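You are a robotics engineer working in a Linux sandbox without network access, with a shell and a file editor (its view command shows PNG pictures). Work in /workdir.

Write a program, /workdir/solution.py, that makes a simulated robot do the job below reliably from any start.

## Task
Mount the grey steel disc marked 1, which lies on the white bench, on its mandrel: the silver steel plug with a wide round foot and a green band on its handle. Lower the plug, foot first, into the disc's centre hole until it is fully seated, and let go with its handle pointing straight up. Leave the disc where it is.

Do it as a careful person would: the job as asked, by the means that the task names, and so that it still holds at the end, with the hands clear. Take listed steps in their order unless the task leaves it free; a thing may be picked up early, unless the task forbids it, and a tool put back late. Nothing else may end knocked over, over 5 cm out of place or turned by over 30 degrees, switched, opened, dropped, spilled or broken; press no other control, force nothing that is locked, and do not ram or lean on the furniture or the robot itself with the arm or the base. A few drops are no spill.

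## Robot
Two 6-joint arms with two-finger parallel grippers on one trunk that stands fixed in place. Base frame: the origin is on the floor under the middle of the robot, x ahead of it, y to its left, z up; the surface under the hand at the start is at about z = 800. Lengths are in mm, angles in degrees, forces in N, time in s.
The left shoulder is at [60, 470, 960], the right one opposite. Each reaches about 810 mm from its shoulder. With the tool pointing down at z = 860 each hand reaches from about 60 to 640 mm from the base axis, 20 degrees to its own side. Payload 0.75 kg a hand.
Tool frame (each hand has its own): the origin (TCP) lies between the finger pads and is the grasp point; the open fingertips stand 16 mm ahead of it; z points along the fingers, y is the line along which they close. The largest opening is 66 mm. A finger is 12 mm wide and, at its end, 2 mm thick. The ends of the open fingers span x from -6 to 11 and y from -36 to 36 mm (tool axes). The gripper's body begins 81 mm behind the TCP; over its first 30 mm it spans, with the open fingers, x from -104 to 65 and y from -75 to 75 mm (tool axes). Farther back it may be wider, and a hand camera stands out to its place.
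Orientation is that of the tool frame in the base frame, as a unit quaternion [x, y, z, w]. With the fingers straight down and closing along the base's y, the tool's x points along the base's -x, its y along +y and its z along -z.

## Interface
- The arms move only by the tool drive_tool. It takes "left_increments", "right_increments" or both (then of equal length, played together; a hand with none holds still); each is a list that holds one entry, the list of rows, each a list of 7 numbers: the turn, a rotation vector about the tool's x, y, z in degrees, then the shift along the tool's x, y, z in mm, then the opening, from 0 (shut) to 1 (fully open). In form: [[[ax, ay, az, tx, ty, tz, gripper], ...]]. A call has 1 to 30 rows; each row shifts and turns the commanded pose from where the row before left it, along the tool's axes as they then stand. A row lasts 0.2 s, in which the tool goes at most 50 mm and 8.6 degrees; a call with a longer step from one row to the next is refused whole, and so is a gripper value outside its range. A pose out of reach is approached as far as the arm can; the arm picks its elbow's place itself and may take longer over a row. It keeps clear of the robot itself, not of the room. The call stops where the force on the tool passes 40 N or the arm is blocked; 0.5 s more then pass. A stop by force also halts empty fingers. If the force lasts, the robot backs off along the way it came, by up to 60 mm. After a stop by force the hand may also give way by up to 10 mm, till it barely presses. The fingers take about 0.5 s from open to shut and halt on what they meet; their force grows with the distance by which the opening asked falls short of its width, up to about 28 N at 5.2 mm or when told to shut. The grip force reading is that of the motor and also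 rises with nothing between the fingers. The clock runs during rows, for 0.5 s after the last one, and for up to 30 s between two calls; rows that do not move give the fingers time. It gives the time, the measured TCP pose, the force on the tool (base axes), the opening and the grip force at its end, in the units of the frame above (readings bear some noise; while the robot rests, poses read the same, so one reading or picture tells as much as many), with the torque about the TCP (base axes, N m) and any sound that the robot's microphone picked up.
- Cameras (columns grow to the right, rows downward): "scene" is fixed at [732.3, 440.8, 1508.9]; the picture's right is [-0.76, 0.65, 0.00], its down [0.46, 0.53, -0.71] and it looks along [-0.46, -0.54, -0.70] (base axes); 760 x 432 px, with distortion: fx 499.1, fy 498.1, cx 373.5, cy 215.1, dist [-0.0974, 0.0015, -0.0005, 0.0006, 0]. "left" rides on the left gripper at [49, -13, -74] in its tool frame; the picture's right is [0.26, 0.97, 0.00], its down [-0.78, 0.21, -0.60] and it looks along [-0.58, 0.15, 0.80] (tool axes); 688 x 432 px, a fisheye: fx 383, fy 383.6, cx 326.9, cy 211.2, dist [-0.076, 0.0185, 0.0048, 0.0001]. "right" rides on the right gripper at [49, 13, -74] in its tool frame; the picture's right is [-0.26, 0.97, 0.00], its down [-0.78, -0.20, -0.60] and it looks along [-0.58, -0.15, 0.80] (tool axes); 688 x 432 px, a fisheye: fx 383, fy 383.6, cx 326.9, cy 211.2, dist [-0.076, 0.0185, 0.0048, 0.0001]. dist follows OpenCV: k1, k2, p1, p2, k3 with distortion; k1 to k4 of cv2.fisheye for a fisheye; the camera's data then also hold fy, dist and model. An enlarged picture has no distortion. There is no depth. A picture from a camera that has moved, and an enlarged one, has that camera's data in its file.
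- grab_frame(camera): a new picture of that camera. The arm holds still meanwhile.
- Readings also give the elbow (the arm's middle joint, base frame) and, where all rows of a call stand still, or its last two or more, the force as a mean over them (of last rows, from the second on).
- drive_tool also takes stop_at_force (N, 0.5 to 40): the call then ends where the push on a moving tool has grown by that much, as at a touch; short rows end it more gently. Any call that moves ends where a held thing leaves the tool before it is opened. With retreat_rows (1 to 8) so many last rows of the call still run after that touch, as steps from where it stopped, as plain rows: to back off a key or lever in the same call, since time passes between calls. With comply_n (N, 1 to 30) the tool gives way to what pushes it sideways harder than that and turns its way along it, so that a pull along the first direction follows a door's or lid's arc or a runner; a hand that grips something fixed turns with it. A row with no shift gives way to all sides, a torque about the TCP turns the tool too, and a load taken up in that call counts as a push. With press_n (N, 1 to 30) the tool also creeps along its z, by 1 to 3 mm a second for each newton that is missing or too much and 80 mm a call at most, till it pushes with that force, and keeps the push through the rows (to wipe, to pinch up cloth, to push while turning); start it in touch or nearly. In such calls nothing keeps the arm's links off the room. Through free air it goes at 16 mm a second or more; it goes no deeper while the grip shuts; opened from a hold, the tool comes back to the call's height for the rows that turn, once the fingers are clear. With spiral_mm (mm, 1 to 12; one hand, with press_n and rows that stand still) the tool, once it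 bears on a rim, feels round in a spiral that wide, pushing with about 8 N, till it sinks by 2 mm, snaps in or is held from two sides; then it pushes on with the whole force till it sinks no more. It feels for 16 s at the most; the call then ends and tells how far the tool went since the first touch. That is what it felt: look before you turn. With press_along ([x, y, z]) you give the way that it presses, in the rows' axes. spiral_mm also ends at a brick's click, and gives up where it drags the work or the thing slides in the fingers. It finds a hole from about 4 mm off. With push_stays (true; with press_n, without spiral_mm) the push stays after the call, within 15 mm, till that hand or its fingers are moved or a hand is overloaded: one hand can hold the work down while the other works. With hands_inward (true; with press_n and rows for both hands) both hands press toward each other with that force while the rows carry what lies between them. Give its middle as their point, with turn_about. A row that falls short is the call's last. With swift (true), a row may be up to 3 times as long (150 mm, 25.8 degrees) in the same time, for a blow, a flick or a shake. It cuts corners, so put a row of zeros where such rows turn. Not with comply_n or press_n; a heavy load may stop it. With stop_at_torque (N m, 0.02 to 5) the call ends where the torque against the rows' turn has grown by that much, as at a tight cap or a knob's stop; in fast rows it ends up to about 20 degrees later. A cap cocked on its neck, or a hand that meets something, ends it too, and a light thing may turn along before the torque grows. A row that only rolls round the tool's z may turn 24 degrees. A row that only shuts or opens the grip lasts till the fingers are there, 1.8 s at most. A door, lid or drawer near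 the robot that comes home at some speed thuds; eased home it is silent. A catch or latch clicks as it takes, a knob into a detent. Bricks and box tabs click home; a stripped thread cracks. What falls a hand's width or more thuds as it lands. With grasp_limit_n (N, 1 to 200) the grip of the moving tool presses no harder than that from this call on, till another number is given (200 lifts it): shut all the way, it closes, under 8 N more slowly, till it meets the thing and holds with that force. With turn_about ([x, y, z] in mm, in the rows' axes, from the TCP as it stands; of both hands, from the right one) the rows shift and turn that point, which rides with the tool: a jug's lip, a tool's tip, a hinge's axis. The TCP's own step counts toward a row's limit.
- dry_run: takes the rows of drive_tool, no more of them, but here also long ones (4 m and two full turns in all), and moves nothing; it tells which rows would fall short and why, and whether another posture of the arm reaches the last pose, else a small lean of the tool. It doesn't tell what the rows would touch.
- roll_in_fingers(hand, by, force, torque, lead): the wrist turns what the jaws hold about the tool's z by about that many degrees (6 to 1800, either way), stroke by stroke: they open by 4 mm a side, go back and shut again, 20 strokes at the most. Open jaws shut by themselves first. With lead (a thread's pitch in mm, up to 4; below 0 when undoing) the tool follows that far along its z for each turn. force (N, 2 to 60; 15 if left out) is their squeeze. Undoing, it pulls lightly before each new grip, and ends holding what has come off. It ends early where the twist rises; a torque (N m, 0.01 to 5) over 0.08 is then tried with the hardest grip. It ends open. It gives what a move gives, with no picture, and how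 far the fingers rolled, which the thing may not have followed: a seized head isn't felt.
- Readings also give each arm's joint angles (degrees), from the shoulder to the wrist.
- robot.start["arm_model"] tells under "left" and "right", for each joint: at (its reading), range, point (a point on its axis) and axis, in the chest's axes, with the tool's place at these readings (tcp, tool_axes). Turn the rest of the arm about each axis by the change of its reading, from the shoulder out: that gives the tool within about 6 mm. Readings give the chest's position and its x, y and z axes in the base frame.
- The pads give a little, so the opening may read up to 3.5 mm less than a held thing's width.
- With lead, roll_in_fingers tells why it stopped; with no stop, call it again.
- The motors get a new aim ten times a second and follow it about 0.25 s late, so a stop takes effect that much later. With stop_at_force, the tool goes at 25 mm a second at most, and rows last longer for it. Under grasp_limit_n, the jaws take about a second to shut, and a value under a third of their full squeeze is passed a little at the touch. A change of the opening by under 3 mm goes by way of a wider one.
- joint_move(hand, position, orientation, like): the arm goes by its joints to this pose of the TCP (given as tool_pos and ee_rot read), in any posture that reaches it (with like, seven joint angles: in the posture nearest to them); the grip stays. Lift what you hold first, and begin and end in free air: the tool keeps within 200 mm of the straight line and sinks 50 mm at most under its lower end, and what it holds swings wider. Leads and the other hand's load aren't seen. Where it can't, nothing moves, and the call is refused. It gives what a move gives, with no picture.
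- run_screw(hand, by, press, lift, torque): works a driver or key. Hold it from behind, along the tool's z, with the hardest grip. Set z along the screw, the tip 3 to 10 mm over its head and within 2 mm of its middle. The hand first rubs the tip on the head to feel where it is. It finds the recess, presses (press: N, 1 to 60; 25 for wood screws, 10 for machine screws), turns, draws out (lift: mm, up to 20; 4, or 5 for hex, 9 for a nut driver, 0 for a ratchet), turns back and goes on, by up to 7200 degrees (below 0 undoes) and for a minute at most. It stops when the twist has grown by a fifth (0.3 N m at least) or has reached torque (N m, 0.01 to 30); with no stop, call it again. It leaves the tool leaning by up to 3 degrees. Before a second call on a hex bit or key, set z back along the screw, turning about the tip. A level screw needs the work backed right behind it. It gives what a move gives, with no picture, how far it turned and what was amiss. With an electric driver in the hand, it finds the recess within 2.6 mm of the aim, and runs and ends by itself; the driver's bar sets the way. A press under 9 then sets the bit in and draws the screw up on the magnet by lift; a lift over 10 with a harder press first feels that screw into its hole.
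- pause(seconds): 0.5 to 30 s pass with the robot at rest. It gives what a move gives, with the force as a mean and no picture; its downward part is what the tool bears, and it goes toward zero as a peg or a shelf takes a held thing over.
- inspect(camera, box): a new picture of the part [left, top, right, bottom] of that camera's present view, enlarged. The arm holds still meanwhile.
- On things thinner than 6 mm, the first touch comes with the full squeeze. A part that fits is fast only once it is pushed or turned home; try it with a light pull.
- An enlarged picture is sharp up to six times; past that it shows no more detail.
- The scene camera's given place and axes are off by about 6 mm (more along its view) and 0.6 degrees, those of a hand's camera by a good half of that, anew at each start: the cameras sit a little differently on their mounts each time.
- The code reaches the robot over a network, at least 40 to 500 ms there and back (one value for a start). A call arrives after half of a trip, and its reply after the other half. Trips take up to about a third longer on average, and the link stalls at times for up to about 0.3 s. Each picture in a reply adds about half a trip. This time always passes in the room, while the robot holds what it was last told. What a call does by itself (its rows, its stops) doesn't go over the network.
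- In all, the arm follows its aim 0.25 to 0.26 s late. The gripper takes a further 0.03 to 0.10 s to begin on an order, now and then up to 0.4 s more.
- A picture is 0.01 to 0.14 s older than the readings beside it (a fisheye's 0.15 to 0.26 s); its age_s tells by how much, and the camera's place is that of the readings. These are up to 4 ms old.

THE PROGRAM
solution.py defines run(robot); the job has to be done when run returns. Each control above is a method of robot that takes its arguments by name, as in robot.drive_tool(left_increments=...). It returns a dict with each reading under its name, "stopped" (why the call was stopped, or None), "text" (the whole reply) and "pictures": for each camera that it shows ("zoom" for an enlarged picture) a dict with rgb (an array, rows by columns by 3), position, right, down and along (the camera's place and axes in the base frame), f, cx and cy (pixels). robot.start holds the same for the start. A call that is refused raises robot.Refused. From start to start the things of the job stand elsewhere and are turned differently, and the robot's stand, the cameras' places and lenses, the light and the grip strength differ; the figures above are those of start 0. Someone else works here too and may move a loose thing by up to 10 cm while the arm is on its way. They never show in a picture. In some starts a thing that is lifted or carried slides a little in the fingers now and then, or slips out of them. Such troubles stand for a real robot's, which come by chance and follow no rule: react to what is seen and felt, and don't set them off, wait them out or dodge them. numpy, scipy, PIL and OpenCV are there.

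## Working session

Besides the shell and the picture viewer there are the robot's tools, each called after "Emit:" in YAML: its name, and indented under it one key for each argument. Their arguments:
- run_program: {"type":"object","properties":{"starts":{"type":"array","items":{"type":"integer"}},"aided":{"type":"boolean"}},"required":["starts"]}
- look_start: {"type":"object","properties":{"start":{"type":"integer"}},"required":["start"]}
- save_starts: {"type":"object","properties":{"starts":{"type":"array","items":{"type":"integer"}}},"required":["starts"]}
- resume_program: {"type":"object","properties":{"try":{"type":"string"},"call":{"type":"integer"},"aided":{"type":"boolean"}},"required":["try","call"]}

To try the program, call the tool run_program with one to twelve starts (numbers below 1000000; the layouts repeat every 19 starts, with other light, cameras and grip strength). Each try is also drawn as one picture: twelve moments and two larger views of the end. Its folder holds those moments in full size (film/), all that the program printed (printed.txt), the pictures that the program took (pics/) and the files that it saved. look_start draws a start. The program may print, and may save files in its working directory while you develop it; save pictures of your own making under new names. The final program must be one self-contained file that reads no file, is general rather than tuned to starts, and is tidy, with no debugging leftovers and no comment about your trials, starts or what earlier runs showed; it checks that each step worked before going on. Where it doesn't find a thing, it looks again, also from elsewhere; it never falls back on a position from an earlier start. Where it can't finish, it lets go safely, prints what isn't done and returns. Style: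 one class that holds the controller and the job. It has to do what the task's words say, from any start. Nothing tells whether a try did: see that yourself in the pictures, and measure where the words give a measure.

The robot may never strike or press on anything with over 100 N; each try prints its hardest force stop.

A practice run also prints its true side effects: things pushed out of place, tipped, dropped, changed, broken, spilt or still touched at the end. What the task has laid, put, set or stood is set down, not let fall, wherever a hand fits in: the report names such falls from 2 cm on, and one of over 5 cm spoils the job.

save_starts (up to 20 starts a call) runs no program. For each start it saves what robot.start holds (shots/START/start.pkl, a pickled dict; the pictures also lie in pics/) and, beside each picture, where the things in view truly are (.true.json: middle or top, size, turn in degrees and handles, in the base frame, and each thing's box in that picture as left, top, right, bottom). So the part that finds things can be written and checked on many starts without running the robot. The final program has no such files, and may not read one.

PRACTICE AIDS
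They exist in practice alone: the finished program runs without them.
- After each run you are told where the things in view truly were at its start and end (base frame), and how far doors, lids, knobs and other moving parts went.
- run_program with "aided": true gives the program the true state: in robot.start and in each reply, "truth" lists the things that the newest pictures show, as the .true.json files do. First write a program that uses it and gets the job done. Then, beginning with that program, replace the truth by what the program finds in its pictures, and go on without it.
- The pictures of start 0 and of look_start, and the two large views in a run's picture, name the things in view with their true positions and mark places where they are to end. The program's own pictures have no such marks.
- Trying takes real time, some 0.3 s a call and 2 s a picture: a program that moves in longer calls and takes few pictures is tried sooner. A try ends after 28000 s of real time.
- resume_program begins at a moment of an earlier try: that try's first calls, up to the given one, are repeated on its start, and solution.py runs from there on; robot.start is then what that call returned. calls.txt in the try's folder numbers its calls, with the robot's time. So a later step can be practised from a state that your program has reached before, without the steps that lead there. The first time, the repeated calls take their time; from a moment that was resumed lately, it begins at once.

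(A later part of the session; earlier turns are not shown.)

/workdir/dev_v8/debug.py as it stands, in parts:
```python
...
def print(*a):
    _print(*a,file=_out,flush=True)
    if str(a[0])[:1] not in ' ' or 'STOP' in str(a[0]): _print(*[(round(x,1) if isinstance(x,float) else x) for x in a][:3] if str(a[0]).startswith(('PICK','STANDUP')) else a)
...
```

View /tmp/a.png

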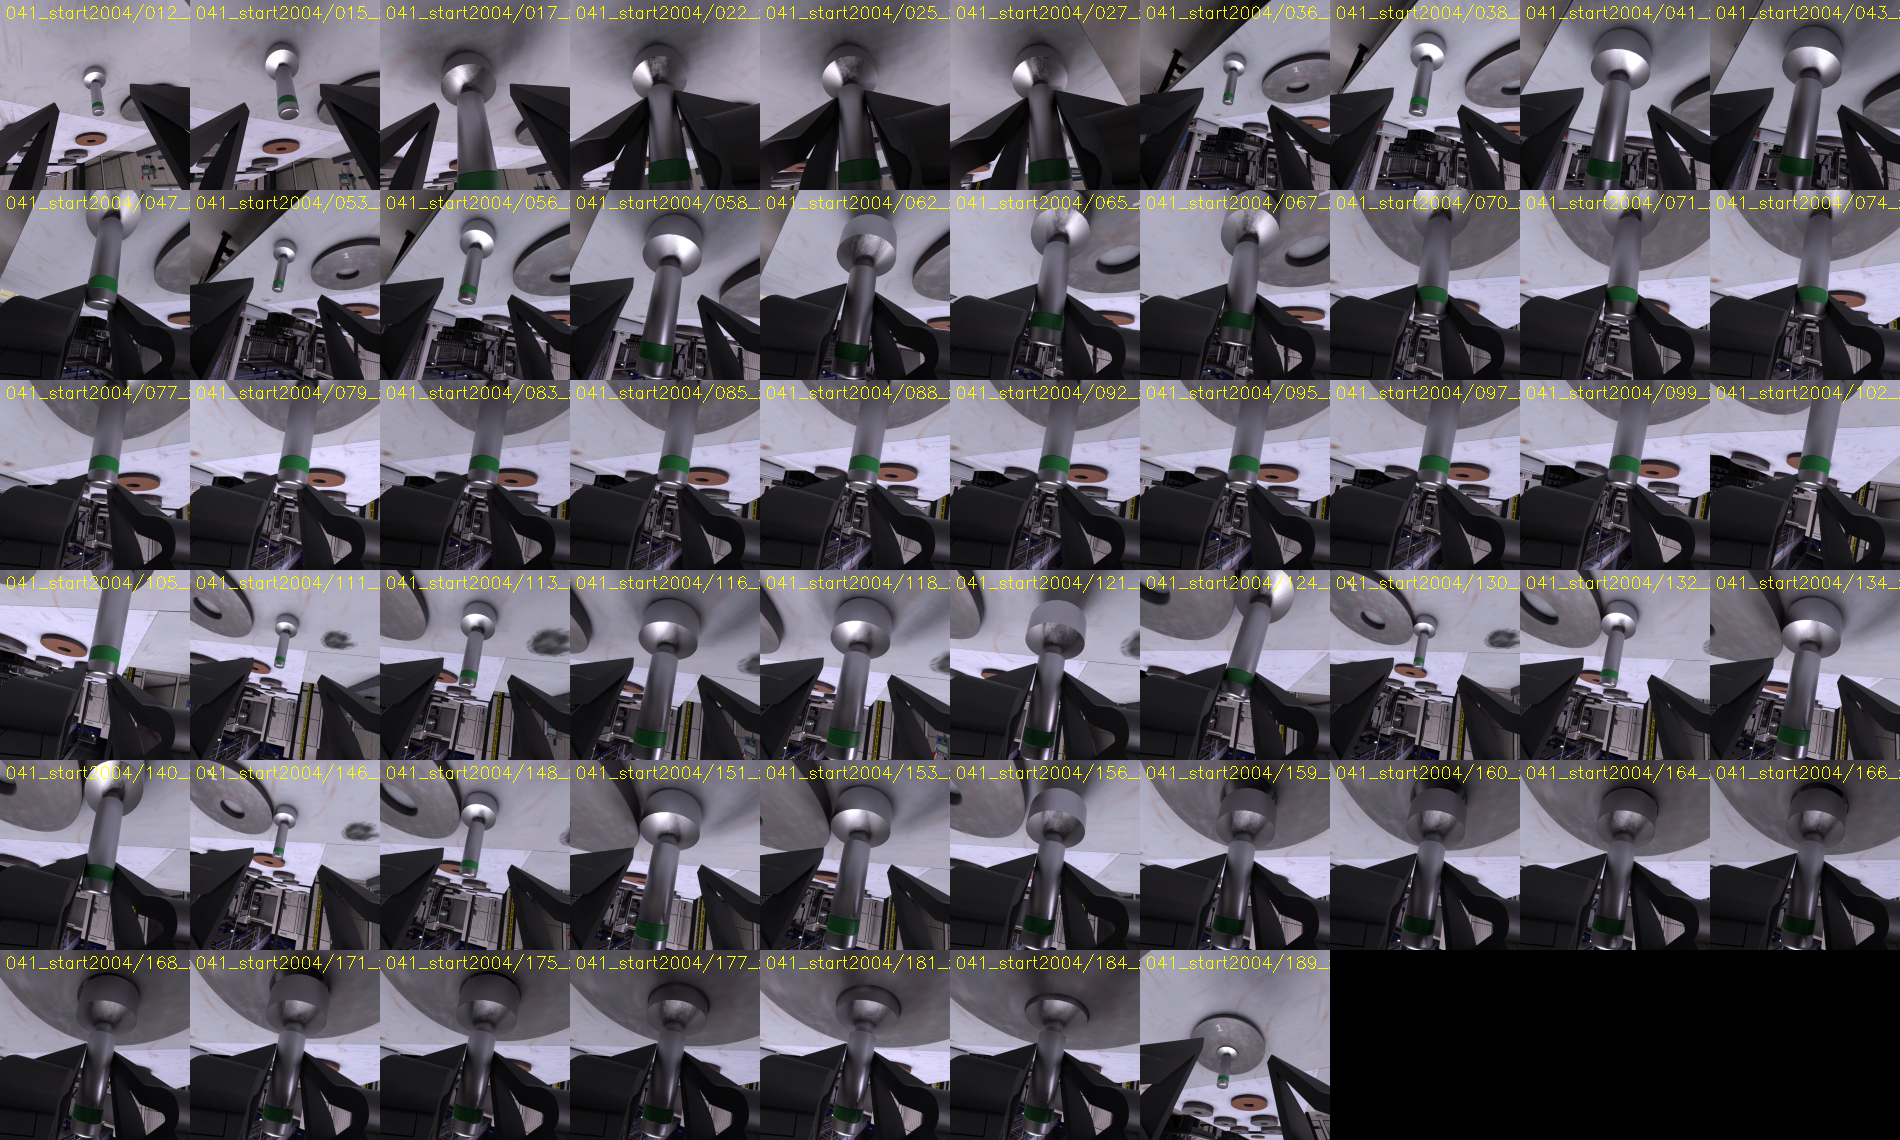

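View /tmp/b.png

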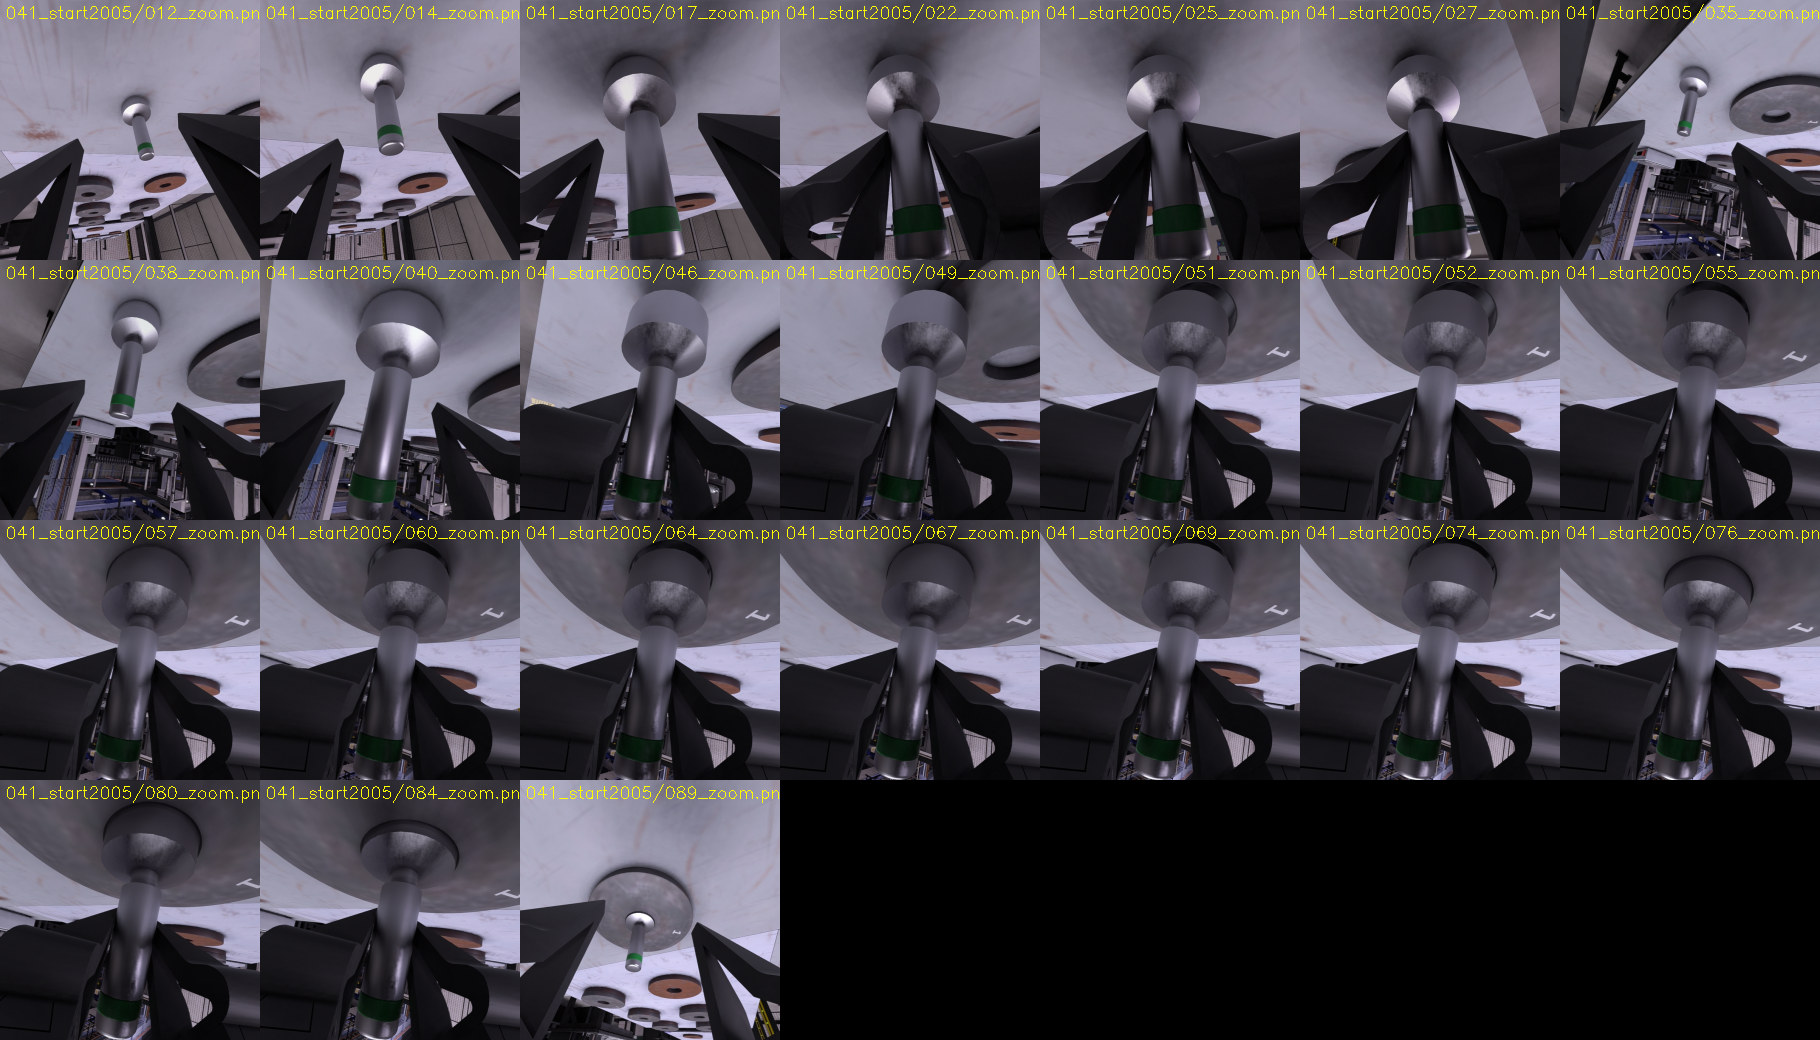

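```bash
cd /workdir && cat > /tmp/hh.py <<'EOF'
import glob,re,numpy as np
rows=[]
for f in sorted(glob.glob('/workdir/runs/0[2-4]*/dbg.txt')):
    L=open(f).read().splitlines(); sec=None; h=None
    for l in L+['END']:
        m=re.match(r'\s+hold \[([^\]]*)\] \[([^\]]*)\]',l)
        if m:
            p=np.array(m.group(1).split(),float); a=np.radians(np.array(m.group(2).split(),float)); ax=np.array([*a,-np.sqrt(max(0,1-a@a))]); h=-p@ax
        if l.startswith('      REL') and sec is not None and h is not None: sec.append(round(h))
        if l[:1]!=' ' or ' grip ' in l:
            if sec: rows.append((max(sec),f.split('/')[-2],len(sec),sec[:14],'-> '+('let go' if ' grip ' in l else l[:40])))
            sec=[] if l.startswith('SEAT') else None
for r in sorted(rows)[::-1][:30]: print(*r)
print(len(rows))
EOF
python3 /tmp/hh.py
```

```text
113 021_start3 6 [113, 113, 113, 113, 113, 113] -> let go
111 025_start199 6 [110, 111, 110, 111, 110, 110] -> let go
88 031_start420 4 [87, 88, 88, 88] -> let go
85 038_start596 8 [85, 85, 85, 85, 85, 85, 84, 84] -> let go
73 020_start1 5 [68, 73, 73, 73, 73] -> let go
72 024_start4 4 [67, 68, 72, 72] -> let go
72 021_start17 5 [66, 66, 72, 66, 67] -> let go
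71 031_start416 10 [70, 70, 70, 71, 71, 71, 70, 71, 71, 70] -> let go
68 022_start8 4 [67, 67, 67, 68] -> let go
67 030_start411 5 [62, 62, 62, 63, 67] -> let go
67 020_start9 5 [67, 67, 67, 67, 67] -> let go
66 022_start18 5 [66, 66, 65, 66, 66] -> let go
64 040_start1006 11 [63, 63, 63, 63, 63, 63, 63, 63, 64, 63, 63] -> let go
64 038_start518 11 [63, 64, 64, 64, 63, 63, 63, 63, 63, 63, 63] -> let go
64 037_start575 5 [63, 62, 63, 64, 64] -> let go
64 037_start511 7 [64, 63, 63, 63, 64, 63, 64] -> let go
64 025_start204 10 [63, 63, 63, 63, 63, 63, 63, 64, 63, 63] -> let go
64 025_start200 13 [62, 62, 62, 62, 63, 63, 62, 63, 63, 63, 63, 63, 64] -> let go
64 022_start1 6 [64, 63, 63, 63, 63, 63] -> let go
63 038_start577 7 [63, 62, 63, 63, 63, 63, 63] -> let go
63 038_start537 4 [63, 63, 63, 63] -> let go
63 037_start595 4 [63, 63, 63, 63] -> let go
63 037_start586 5 [62, 63, 62, 63, 63] -> let go
63 037_start530 5 [63, 63, 63, 63, 63] -> let go
63 031_start428 5 [62, 62, 63, 62, 62] -> let go
63 031_start415 6 [63, 63, 63, 63, 63, 63] -> let go
63 030_start408 6 [62, 62, 62, 63, 62, 62] -> let go
63 030_start406 4 [63, 62, 63, 63] -> let go
63 030_start401 4 [62, 63, 63, 63] -> let go
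63 025_start201 5 [63, 63, 63, 62, 63] -> let go
85
```

Emit:
run_program:
  starts: [30011,47352,58903,61274,123455,234566,345677,456788,567899,678910,789021,890132]

```text
start 30011: the program ran to its end; ended at 102 s after 68 calls; force stops 0; side effects: none; picture: runs/043_start30011/film.png
truly, at the start (base frame, mm): bore plug middle [479.0, -217.0, 857.0], turned -111.0 degrees; bore of disc one top [509.0, 85.0, 800.0], turned -75.0 degrees; steel disc middle [509.0, 85.0, 809.0], turned -42.0 degrees
truly, at the end (base frame, mm): bore plug middle [509.0, 85.0, 857.0], turned -74.0 degrees; bore of disc one top [509.0, 85.0, 800.0], turned -75.0 degrees; lot card middle [330.0, -680.0, 800.0]; ink pad middle [450.0, -690.0, 808.0], turned 0.0 degrees; steel disc middle [509.0, 85.0, 809.0], turned -42.0 degrees; demagnetiser switch middle [560.0, -661.0, 839.0], turned to 8.0 degrees (shut 8.0, open -8.0)
truly, parts that move: demagnetiser switch turns from 8 (shut) to -8 (open) degrees: 8 at the start, 8 to 8 on the way, 8 at the end
The foot is 0.5 mm above the bottom, 0.5 mm off centre, leaning 0.3 degrees.
Done: the plug is seated in the disc marked 1.

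start 47352: the program ran to its end; ended at 89 s after 60 calls; force stops 0; side effects: none; picture: runs/043_start47352/film.png
truly, at the start (base frame, mm): bore plug middle [445.0, -142.0, 857.0], turned 140.0 degrees; bore of disc one top [521.0, 309.0, 800.0], turned -5.0 degrees; steel disc middle [521.0, 309.0, 809.0], turned 28.0 degrees
truly, at the end (base frame, mm): bore plug middle [521.0, 309.0, 857.0], turned -165.0 degrees; bore of disc one top [521.0, 309.0, 800.0], turned -5.0 degrees; steel disc middle [521.0, 309.0, 809.0], turned 28.0 degrees; lot card middle [330.0, -630.0, 800.0]; ink pad middle [450.0, -640.0, 808.0], turned 0.0 degrees
truly, parts that move: demagnetiser switch turns from 8 (shut) to -8 (open) degrees: 8 at the start, 8 to 8 on the way, 8 at the end
The foot is 0.6 mm above the bottom, 0.3 mm off centre, leaning 0.2 degrees.
Done: the plug is seated in the disc marked 1.

start 58903: the program ran to its end; ended at 80 s after 57 calls; force stops 0; side effects: none; picture: runs/043_start58903/film.png
truly, at the start (base frame, mm): bore plug middle [452.0, -60.0, 857.0], turned -46.0 degrees; bore of disc one top [423.0, 244.0, 800.0], turned -162.0 degrees; lot card middle [380.0, -630.0, 800.0]; lot card middle [380.0, -790.0, 801.0]; steel disc middle [423.0, 244.0, 809.0], turned -129.0 degrees; rubber stamp middle [480.0, -800.0, 837.0], turned -90.0 degrees; ink pad middle [500.0, -640.0, 808.0], turned 0.0 degrees; demagnetiser start key middle [609.0, -764.0, 840.0], slid to -0.0 (shut 0.0, open 4.0); demagnetiser switch middle [609.0, -611.0, 839.0], turned to 8.0 degrees (shut 8.0, open -8.0); press ram middle [582.0, -1000.0, 956.0], slid to 0.0 (shut 0.0, open 45.0); demagnetiser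 middle [725.0, -696.0, 845.0], turned -90.0 degrees
truly, at the end (base frame, mm): bore plug middle [423.0, 244.0, 857.0], turned -11.0 degrees; bore of disc one top [423.0, 244.0, 800.0], turned -162.0 degrees; steel disc middle [423.0, 244.0, 809.0], turned -129.0 degrees; lot card middle [380.0, -630.0, 800.0]; ink pad middle [500.0, -640.0, 808.0], turned 0.0 degrees; demagnetiser switch middle [609.0, -611.0, 839.0], turned to 8.0 degrees (shut 8.0, open -8.0)
truly, parts that move: demagnetiser start key slides from 0 (shut) to 4 (open) mm: -0 at the start, -0 to -0 on the way, -0 at the end; demagnetiser switch turns from 8 (shut) to -8 (open) degrees: 8 at the start, 8 to 8 on the way, 8 at the end; press ram slides from 0 (shut) to 45 (open) mm: 0 at the start, 0 to 0 on the way, 0 at the end
The foot is 0.7 mm above the bottom, 0.7 mm off centre, leaning 0.3 degrees.
Done: the plug is seated in the disc marked 1.

start 61274: the program ran to its end; ended at 123 s after 68 calls; force stops 0; side effects: none; picture: runs/043_start61274/film.png
truly, at the start (base frame, mm): bore plug middle [543.0, -42.0, 857.0], turned 165.0 degrees; bore of disc one top [460.0, 173.0, 800.0], turned 44.0 degrees; rubber stamp middle [380.0, -750.0, 837.0], turned -90.0 degrees; lot card middle [280.0, -740.0, 801.0]; ink pad middle [400.0, -590.0, 808.0], turned 0.0 degrees; demagnetiser start key middle [509.0, -714.0, 840.0], slid to -0.0 (shut 0.0, open 4.0); lot card middle [280.0, -580.0, 800.0]; press ram middle [482.0, -950.0, 956.0], slid to 0.0 (shut 0.0, open 45.0); steel disc middle [460.0, 173.0, 809.0], turned 77.0 degrees; demagnetiser middle [625.0, -646.0, 845.0], turned -90.0 degrees; demagnetiser plug middle [722.0, -820.0, 885.0],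 turned -90.0 degrees; demagnetiser cord middle [690.0, -804.0, 816.0]
truly, at the end (base frame, mm): bore plug middle [460.0, 173.0, 857.0], turned -160.0 degrees; bore of disc one top [460.0, 173.0, 800.0], turned 44.0 degrees; lot card middle [280.0, -580.0, 800.0]; demagnetiser switch middle [509.0, -561.0, 839.0], turned to 8.0 degrees (shut 8.0, open -8.0); ink pad middle [400.0, -590.0, 808.0], turned 0.0 degrees; steel disc middle [460.0, 173.0, 809.0], turned 77.0 degrees; lot card middle [280.0, -740.0, 801.0]; rubber stamp middle [380.0, -750.0, 837.0], turned -90.0 degrees
truly, parts that move: demagnetiser start key slides from 0 (shut) to 4 (open) mm: -0 at the start, -0 to -0 on the way, -0 at the end; press ram slides from 0 (shut) to 45 (open) mm: 0 at the start, 0 to 0 on the way, 0 at the end; demagnetiser switch turns from 8 (shut) to -8 (open) degrees: 8 at the start, 8 to 8 on the way, 8 at the end
The foot is 0.0 mm above the bottom, 0.1 mm off centre, leaning 0.4 degrees.
Done: the plug is seated in the disc marked 1.

start 123455: the program ran to its end; ended at 100 s after 60 calls; force stops 0; side effects: none; picture: runs/043_start123455/film.png
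truly, at the start (base frame, mm): bore plug middle [360.0, -47.0, 857.0], turned 15.0 degrees; bore of disc one top [414.0, 180.0, 800.0], turned 45.0 degrees; steel disc middle [414.0, 180.0, 809.0], turned 78.0 degrees
truly, at the end (base frame, mm): bore plug middle [414.0, 180.0, 857.0], turned 31.0 degrees; bore of disc one top [414.0, 180.0, 800.0], turned 45.0 degrees; steel disc middle [414.0, 180.0, 809.0], turned 78.0 degrees; lot card middle [330.0, -680.0, 800.0]; ink pad middle [450.0, -690.0, 808.0], turned 0.0 degrees; demagnetiser switch middle [559.0, -661.0, 839.0], turned to 8.0 degrees (shut 8.0, open -8.0)
truly, parts that move: demagnetiser switch turns from 8 (shut) to -8 (open) degrees: 8 at the start, 8 to 8 on the way, 8 at the end
The foot is 0.5 mm above the bottom, 0.4 mm off centre, leaning 0.3 degrees.
Done: the plug is seated in the disc marked 1.

start 234566: the program ran to its end; ended at 94 s after 63 calls; force stops 0; side effects: none; picture: runs/043_start234566/film.png
truly, at the start (base frame, mm): bore plug middle [560.0, -102.0, 857.0], turned 103.0 degrees; bore of disc one top [497.0, 179.0, 800.0], turned -103.0 degrees; steel disc middle [497.0, 179.0, 809.0], turned -70.0 degrees
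truly, at the end (base frame, mm): bore plug middle [497.0, 179.0, 857.0], turned 141.0 degrees; bore of disc one top [497.0, 179.0, 800.0], turned -103.0 degrees; lot card middle [330.0, -580.0, 800.0]; ink pad middle [450.0, -590.0, 808.0], turned 0.0 degrees; steel disc middle [497.0, 179.0, 809.0], turned -70.0 degrees; demagnetiser switch middle [560.0, -561.0, 839.0], turned to 8.0 degrees (shut 8.0, open -8.0); lot card middle [330.0, -740.0, 801.0]
truly, parts that move: demagnetiser switch turns from 8 (shut) to -8 (open) degrees: 8 at the start, 8 to 8 on the way, 8 at the end
The foot is 0.7 mm above the bottom, 0.5 mm off centre, leaning 0.3 degrees.
Done: the plug is seated in the disc marked 1.

start 345677: the program ran to its end; ended at 82 s after 53 calls; force stops 0; side effects: none; picture: runs/043_start345677/film.png
truly, at the start (base frame, mm): bore plug middle [479.0, -217.0, 857.0], turned -111.0 degrees; bore of disc one top [509.0, 85.0, 800.0], turned -75.0 degrees; steel disc middle [509.0, 85.0, 809.0], turned -42.0 degrees
truly, at the end (base frame, mm): bore plug middle [509.0, 85.0, 857.0], turned -69.0 degrees; bore of disc one top [509.0, 85.0, 800.0], turned -75.0 degrees; lot card middle [330.0, -680.0, 800.0]; ink pad middle [450.0, -690.0, 808.0], turned 0.0 degrees; demagnetiser switch middle [559.0, -661.0, 839.0], turned to 8.0 degrees (shut 8.0, open -8.0); steel disc middle [509.0, 85.0, 809.0], turned -42.0 degrees
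truly, parts that move: demagnetiser switch turns from 8 (shut) to -8 (open) degrees: 8 at the start, 8 to 8 on the way, 8 at the end
The foot is 0.5 mm above the bottom, 0.5 mm off centre, leaning 0.2 degrees.
Done: the plug is seated in the disc marked 1.

start 456788: the program ran to its end; ended at 81 s after 55 calls; force stops 0; side effects: none; picture: runs/043_start456788/film.png
truly, at the start (base frame, mm): bore plug middle [501.0, -97.0, 857.0], turned 123.0 degrees; bore of disc one top [529.0, 136.0, 800.0], turned 45.0 degrees; steel disc middle [529.0, 136.0, 809.0], turned 78.0 degrees
truly, at the end (base frame, mm): bore plug middle [529.0, 136.0, 857.0], turned 157.0 degrees; bore of disc one top [529.0, 136.0, 800.0], turned 45.0 degrees; lot card middle [380.0, -630.0, 800.0]; ink pad middle [500.0, -640.0, 808.0], turned 0.0 degrees; steel disc middle [529.0, 136.0, 809.0], turned 78.0 degrees; demagnetiser switch middle [610.0, -611.0, 839.0], turned to 8.0 degrees (shut 8.0, open -8.0)
truly, parts that move: demagnetiser switch turns from 8 (shut) to -8 (open) degrees: 8 at the start, 8 to 8 on the way, 8 at the end
The foot is 0.4 mm above the bottom, 0.3 mm off centre, leaning 0.3 degrees.
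Done: the plug is seated in the disc marked 1.

start 567899: the program ran to its end; ended at 114 s after 73 calls; force stops 0; side effects: none; picture: runs/043_start567899/film.png
truly, at the start (base frame, mm): bore plug middle [411.0, -5.0, 857.0], turned -50.0 degrees; bore of disc one top [422.0, 164.0, 800.0], turned 41.0 degrees; steel disc middle [422.0, 164.0, 809.0], turned 74.0 degrees
truly, at the end (base frame, mm): bore plug middle [422.0, 164.0, 857.0], turned -28.0 degrees; bore of disc one top [422.0, 164.0, 800.0], turned 41.0 degrees; lot card middle [330.0, -630.0, 800.0]; steel disc middle [422.0, 164.0, 809.0], turned 74.0 degrees; ink pad middle [450.0, -640.0, 808.0], turned 0.0 degrees; demagnetiser switch middle [559.0, -611.0, 839.0], turned to 8.0 degrees (shut 8.0, open -8.0)
truly, parts that move: demagnetiser switch turns from 8 (shut) to -8 (open) degrees: 8 at the start, 8 to 8 on the way, 8 at the end
The foot is 0.6 mm above the bottom, 0.6 mm off centre, leaning 0.3 degrees.
Done: the plug is seated in the disc marked 1.

start 678910: the program ran to its end; ended at 58 s after 34 calls; force stops 0; side effects: none; picture: runs/043_start678910/film.png
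truly, at the start (base frame, mm): bore plug middle [387.0, 9.0, 857.0], turned -124.0 degrees; bore of disc one top [558.0, 245.0, 800.0], turned -115.0 degrees; steel disc middle [558.0, 245.0, 809.0], turned -82.0 degrees
truly, at the end (base frame, mm): bore plug middle [558.0, 245.0, 857.0], turned -93.0 degrees; bore of disc one top [558.0, 245.0, 800.0], turned -115.0 degrees; lot card middle [330.0, -630.0, 800.0]; steel disc middle [558.0, 245.0, 809.0], turned -82.0 degrees; ink pad middle [450.0, -640.0, 808.0], turned 0.0 degrees
truly, parts that move: demagnetiser switch turns from 8 (shut) to -8 (open) degrees: 8 at the start, 8 to 8 on the way, 8 at the end
The foot is 0.8 mm above the bottom, 0.7 mm off centre, leaning 0.3 degrees.
Done: the plug is seated in the disc marked 1.

start 789021: the program ran to its end; ended at 81 s after 60 calls; force stops 0; side effects: none; picture: runs/043_start789021/film.png
truly, at the start (base frame, mm): bore plug middle [411.0, -5.0, 857.0], turned -50.0 degrees; bore of disc one top [422.0, 164.0, 800.0], turned 41.0 degrees; steel disc middle [422.0, 164.0, 809.0], turned 74.0 degrees
truly, at the end (base frame, mm): bore plug middle [422.0, 164.0, 857.0], turned -27.0 degrees; bore of disc one top [422.0, 164.0, 800.0], turned 41.0 degrees; steel disc middle [422.0, 164.0, 809.0], turned 74.0 degrees; lot card middle [330.0, -630.0, 800.0]; ink pad middle [450.0, -640.0, 808.0], turned 0.0 degrees; demagnetiser switch middle [559.0, -611.0, 839.0], turned to 8.0 degrees (shut 8.0, open -8.0)
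truly, parts that move: demagnetiser switch turns from 8 (shut) to -8 (open) degrees: 8 at the start, 8 to 8 on the way, 8 at the end
The foot is 0.5 mm above the bottom, 0.5 mm off centre, leaning 0.3 degrees.
Done: the plug is seated in the disc marked 1.

start 890132: the program ran to its end; ended at 59 s after 37 calls; force stops 0; side effects: none; picture: runs/043_start890132/film.png
truly, at the start (base frame, mm): bore plug middle [407.0, 35.0, 857.0], turned -157.0 degrees; bore of disc one top [452.0, 293.0, 800.0], turned -141.0 degrees; steel disc middle [452.0, 293.0, 809.0], turned -108.0 degrees
truly, at the end (base frame, mm): bore plug middle [452.0, 293.0, 857.0], turned -125.0 degrees; bore of disc one top [452.0, 293.0, 800.0], turned -141.0 degrees; steel disc middle [452.0, 293.0, 809.0], turned -108.0 degrees; lot card middle [380.0, -580.0, 800.0]; ink pad middle [500.0, -590.0, 808.0], turned 0.0 degrees; demagnetiser switch middle [610.0, -561.0, 839.0], turned to 8.0 degrees (shut 8.0, open -8.0); lot card middle [380.0, -740.0, 801.0]
truly, parts that move: demagnetiser switch turns from 8 (shut) to -8 (open) degrees: 8 at the start, 8 to 8 on the way, 8 at the end
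The foot is 0.3 mm above the bottom, 0.1 mm off centre, leaning 0.2 degrees.
Done: the plug is seated in the disc marked 1.
```

```bash
cd /workdir && cmp solution.py runs/043_start890132/solution.py && cmp solution.py runs/041_start2001/solution.py && echo same && awk 'length>120' solution.py | wc -l && grep -nE 'open\(|truth|pickle|imwrite|trial|debug' solution.py; grep -E '^(class|def|import|from) ' solution.py; grep -H Trouble runs/04[123]_*/printed.txt | sort | uniq -c
```

```text
same
0
import cv2
import numpy as np
from scipy.spatial.transform import Rotation
class MandrelJob:
def run(robot):
      4 runs/041_start2004/printed.txt:Trouble: the plug has slid in the fingers.
      1 runs/041_start2010/printed.txt:Trouble: the plug has slid in the fingers.
      1 runs/042_start2017/printed.txt:Trouble: the plug has slid in the fingers.
```

View /workdir/runs/043_start890132/film.png

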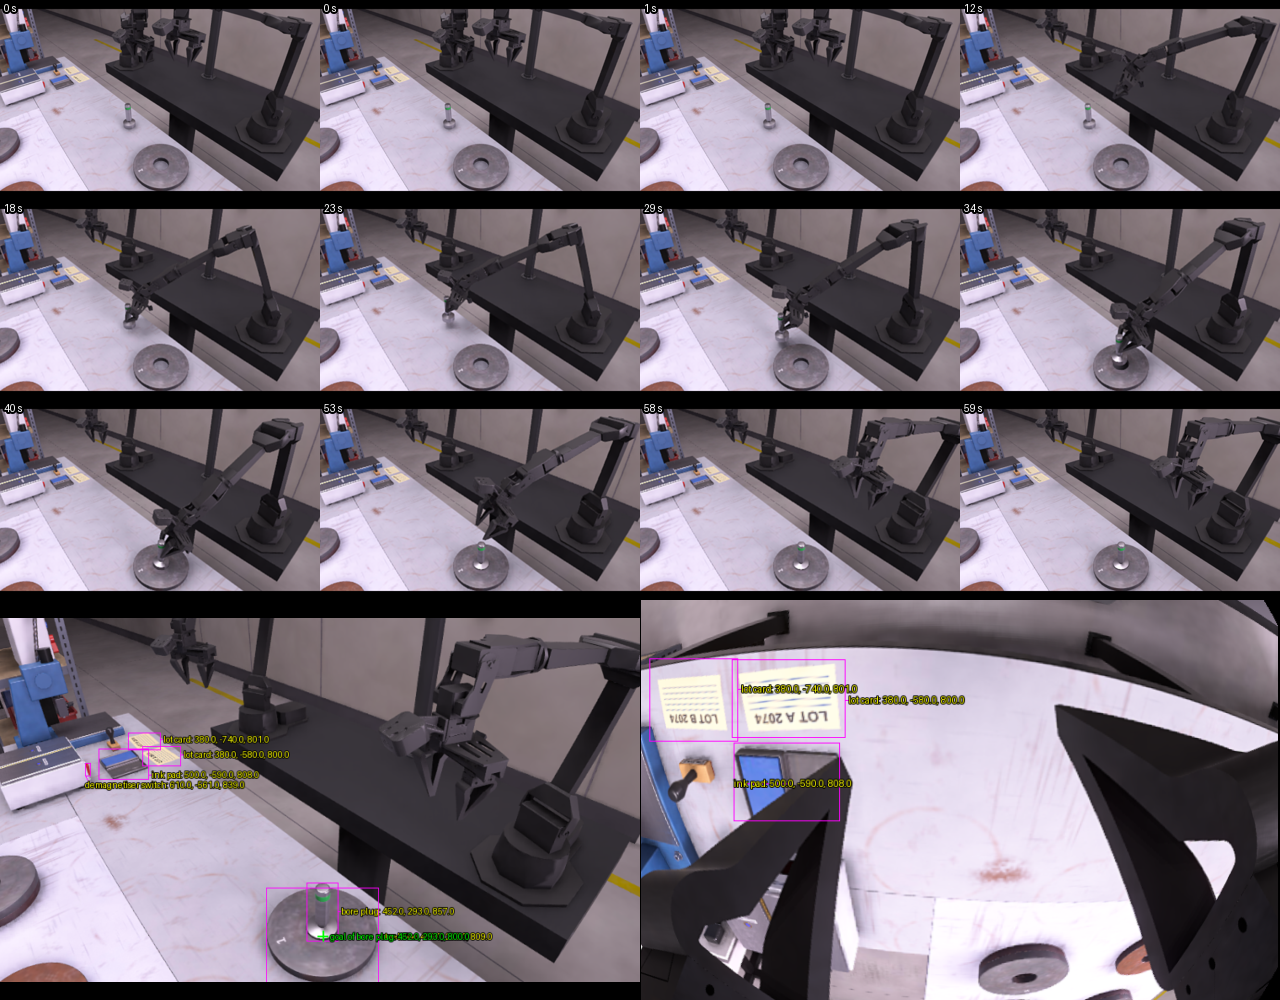

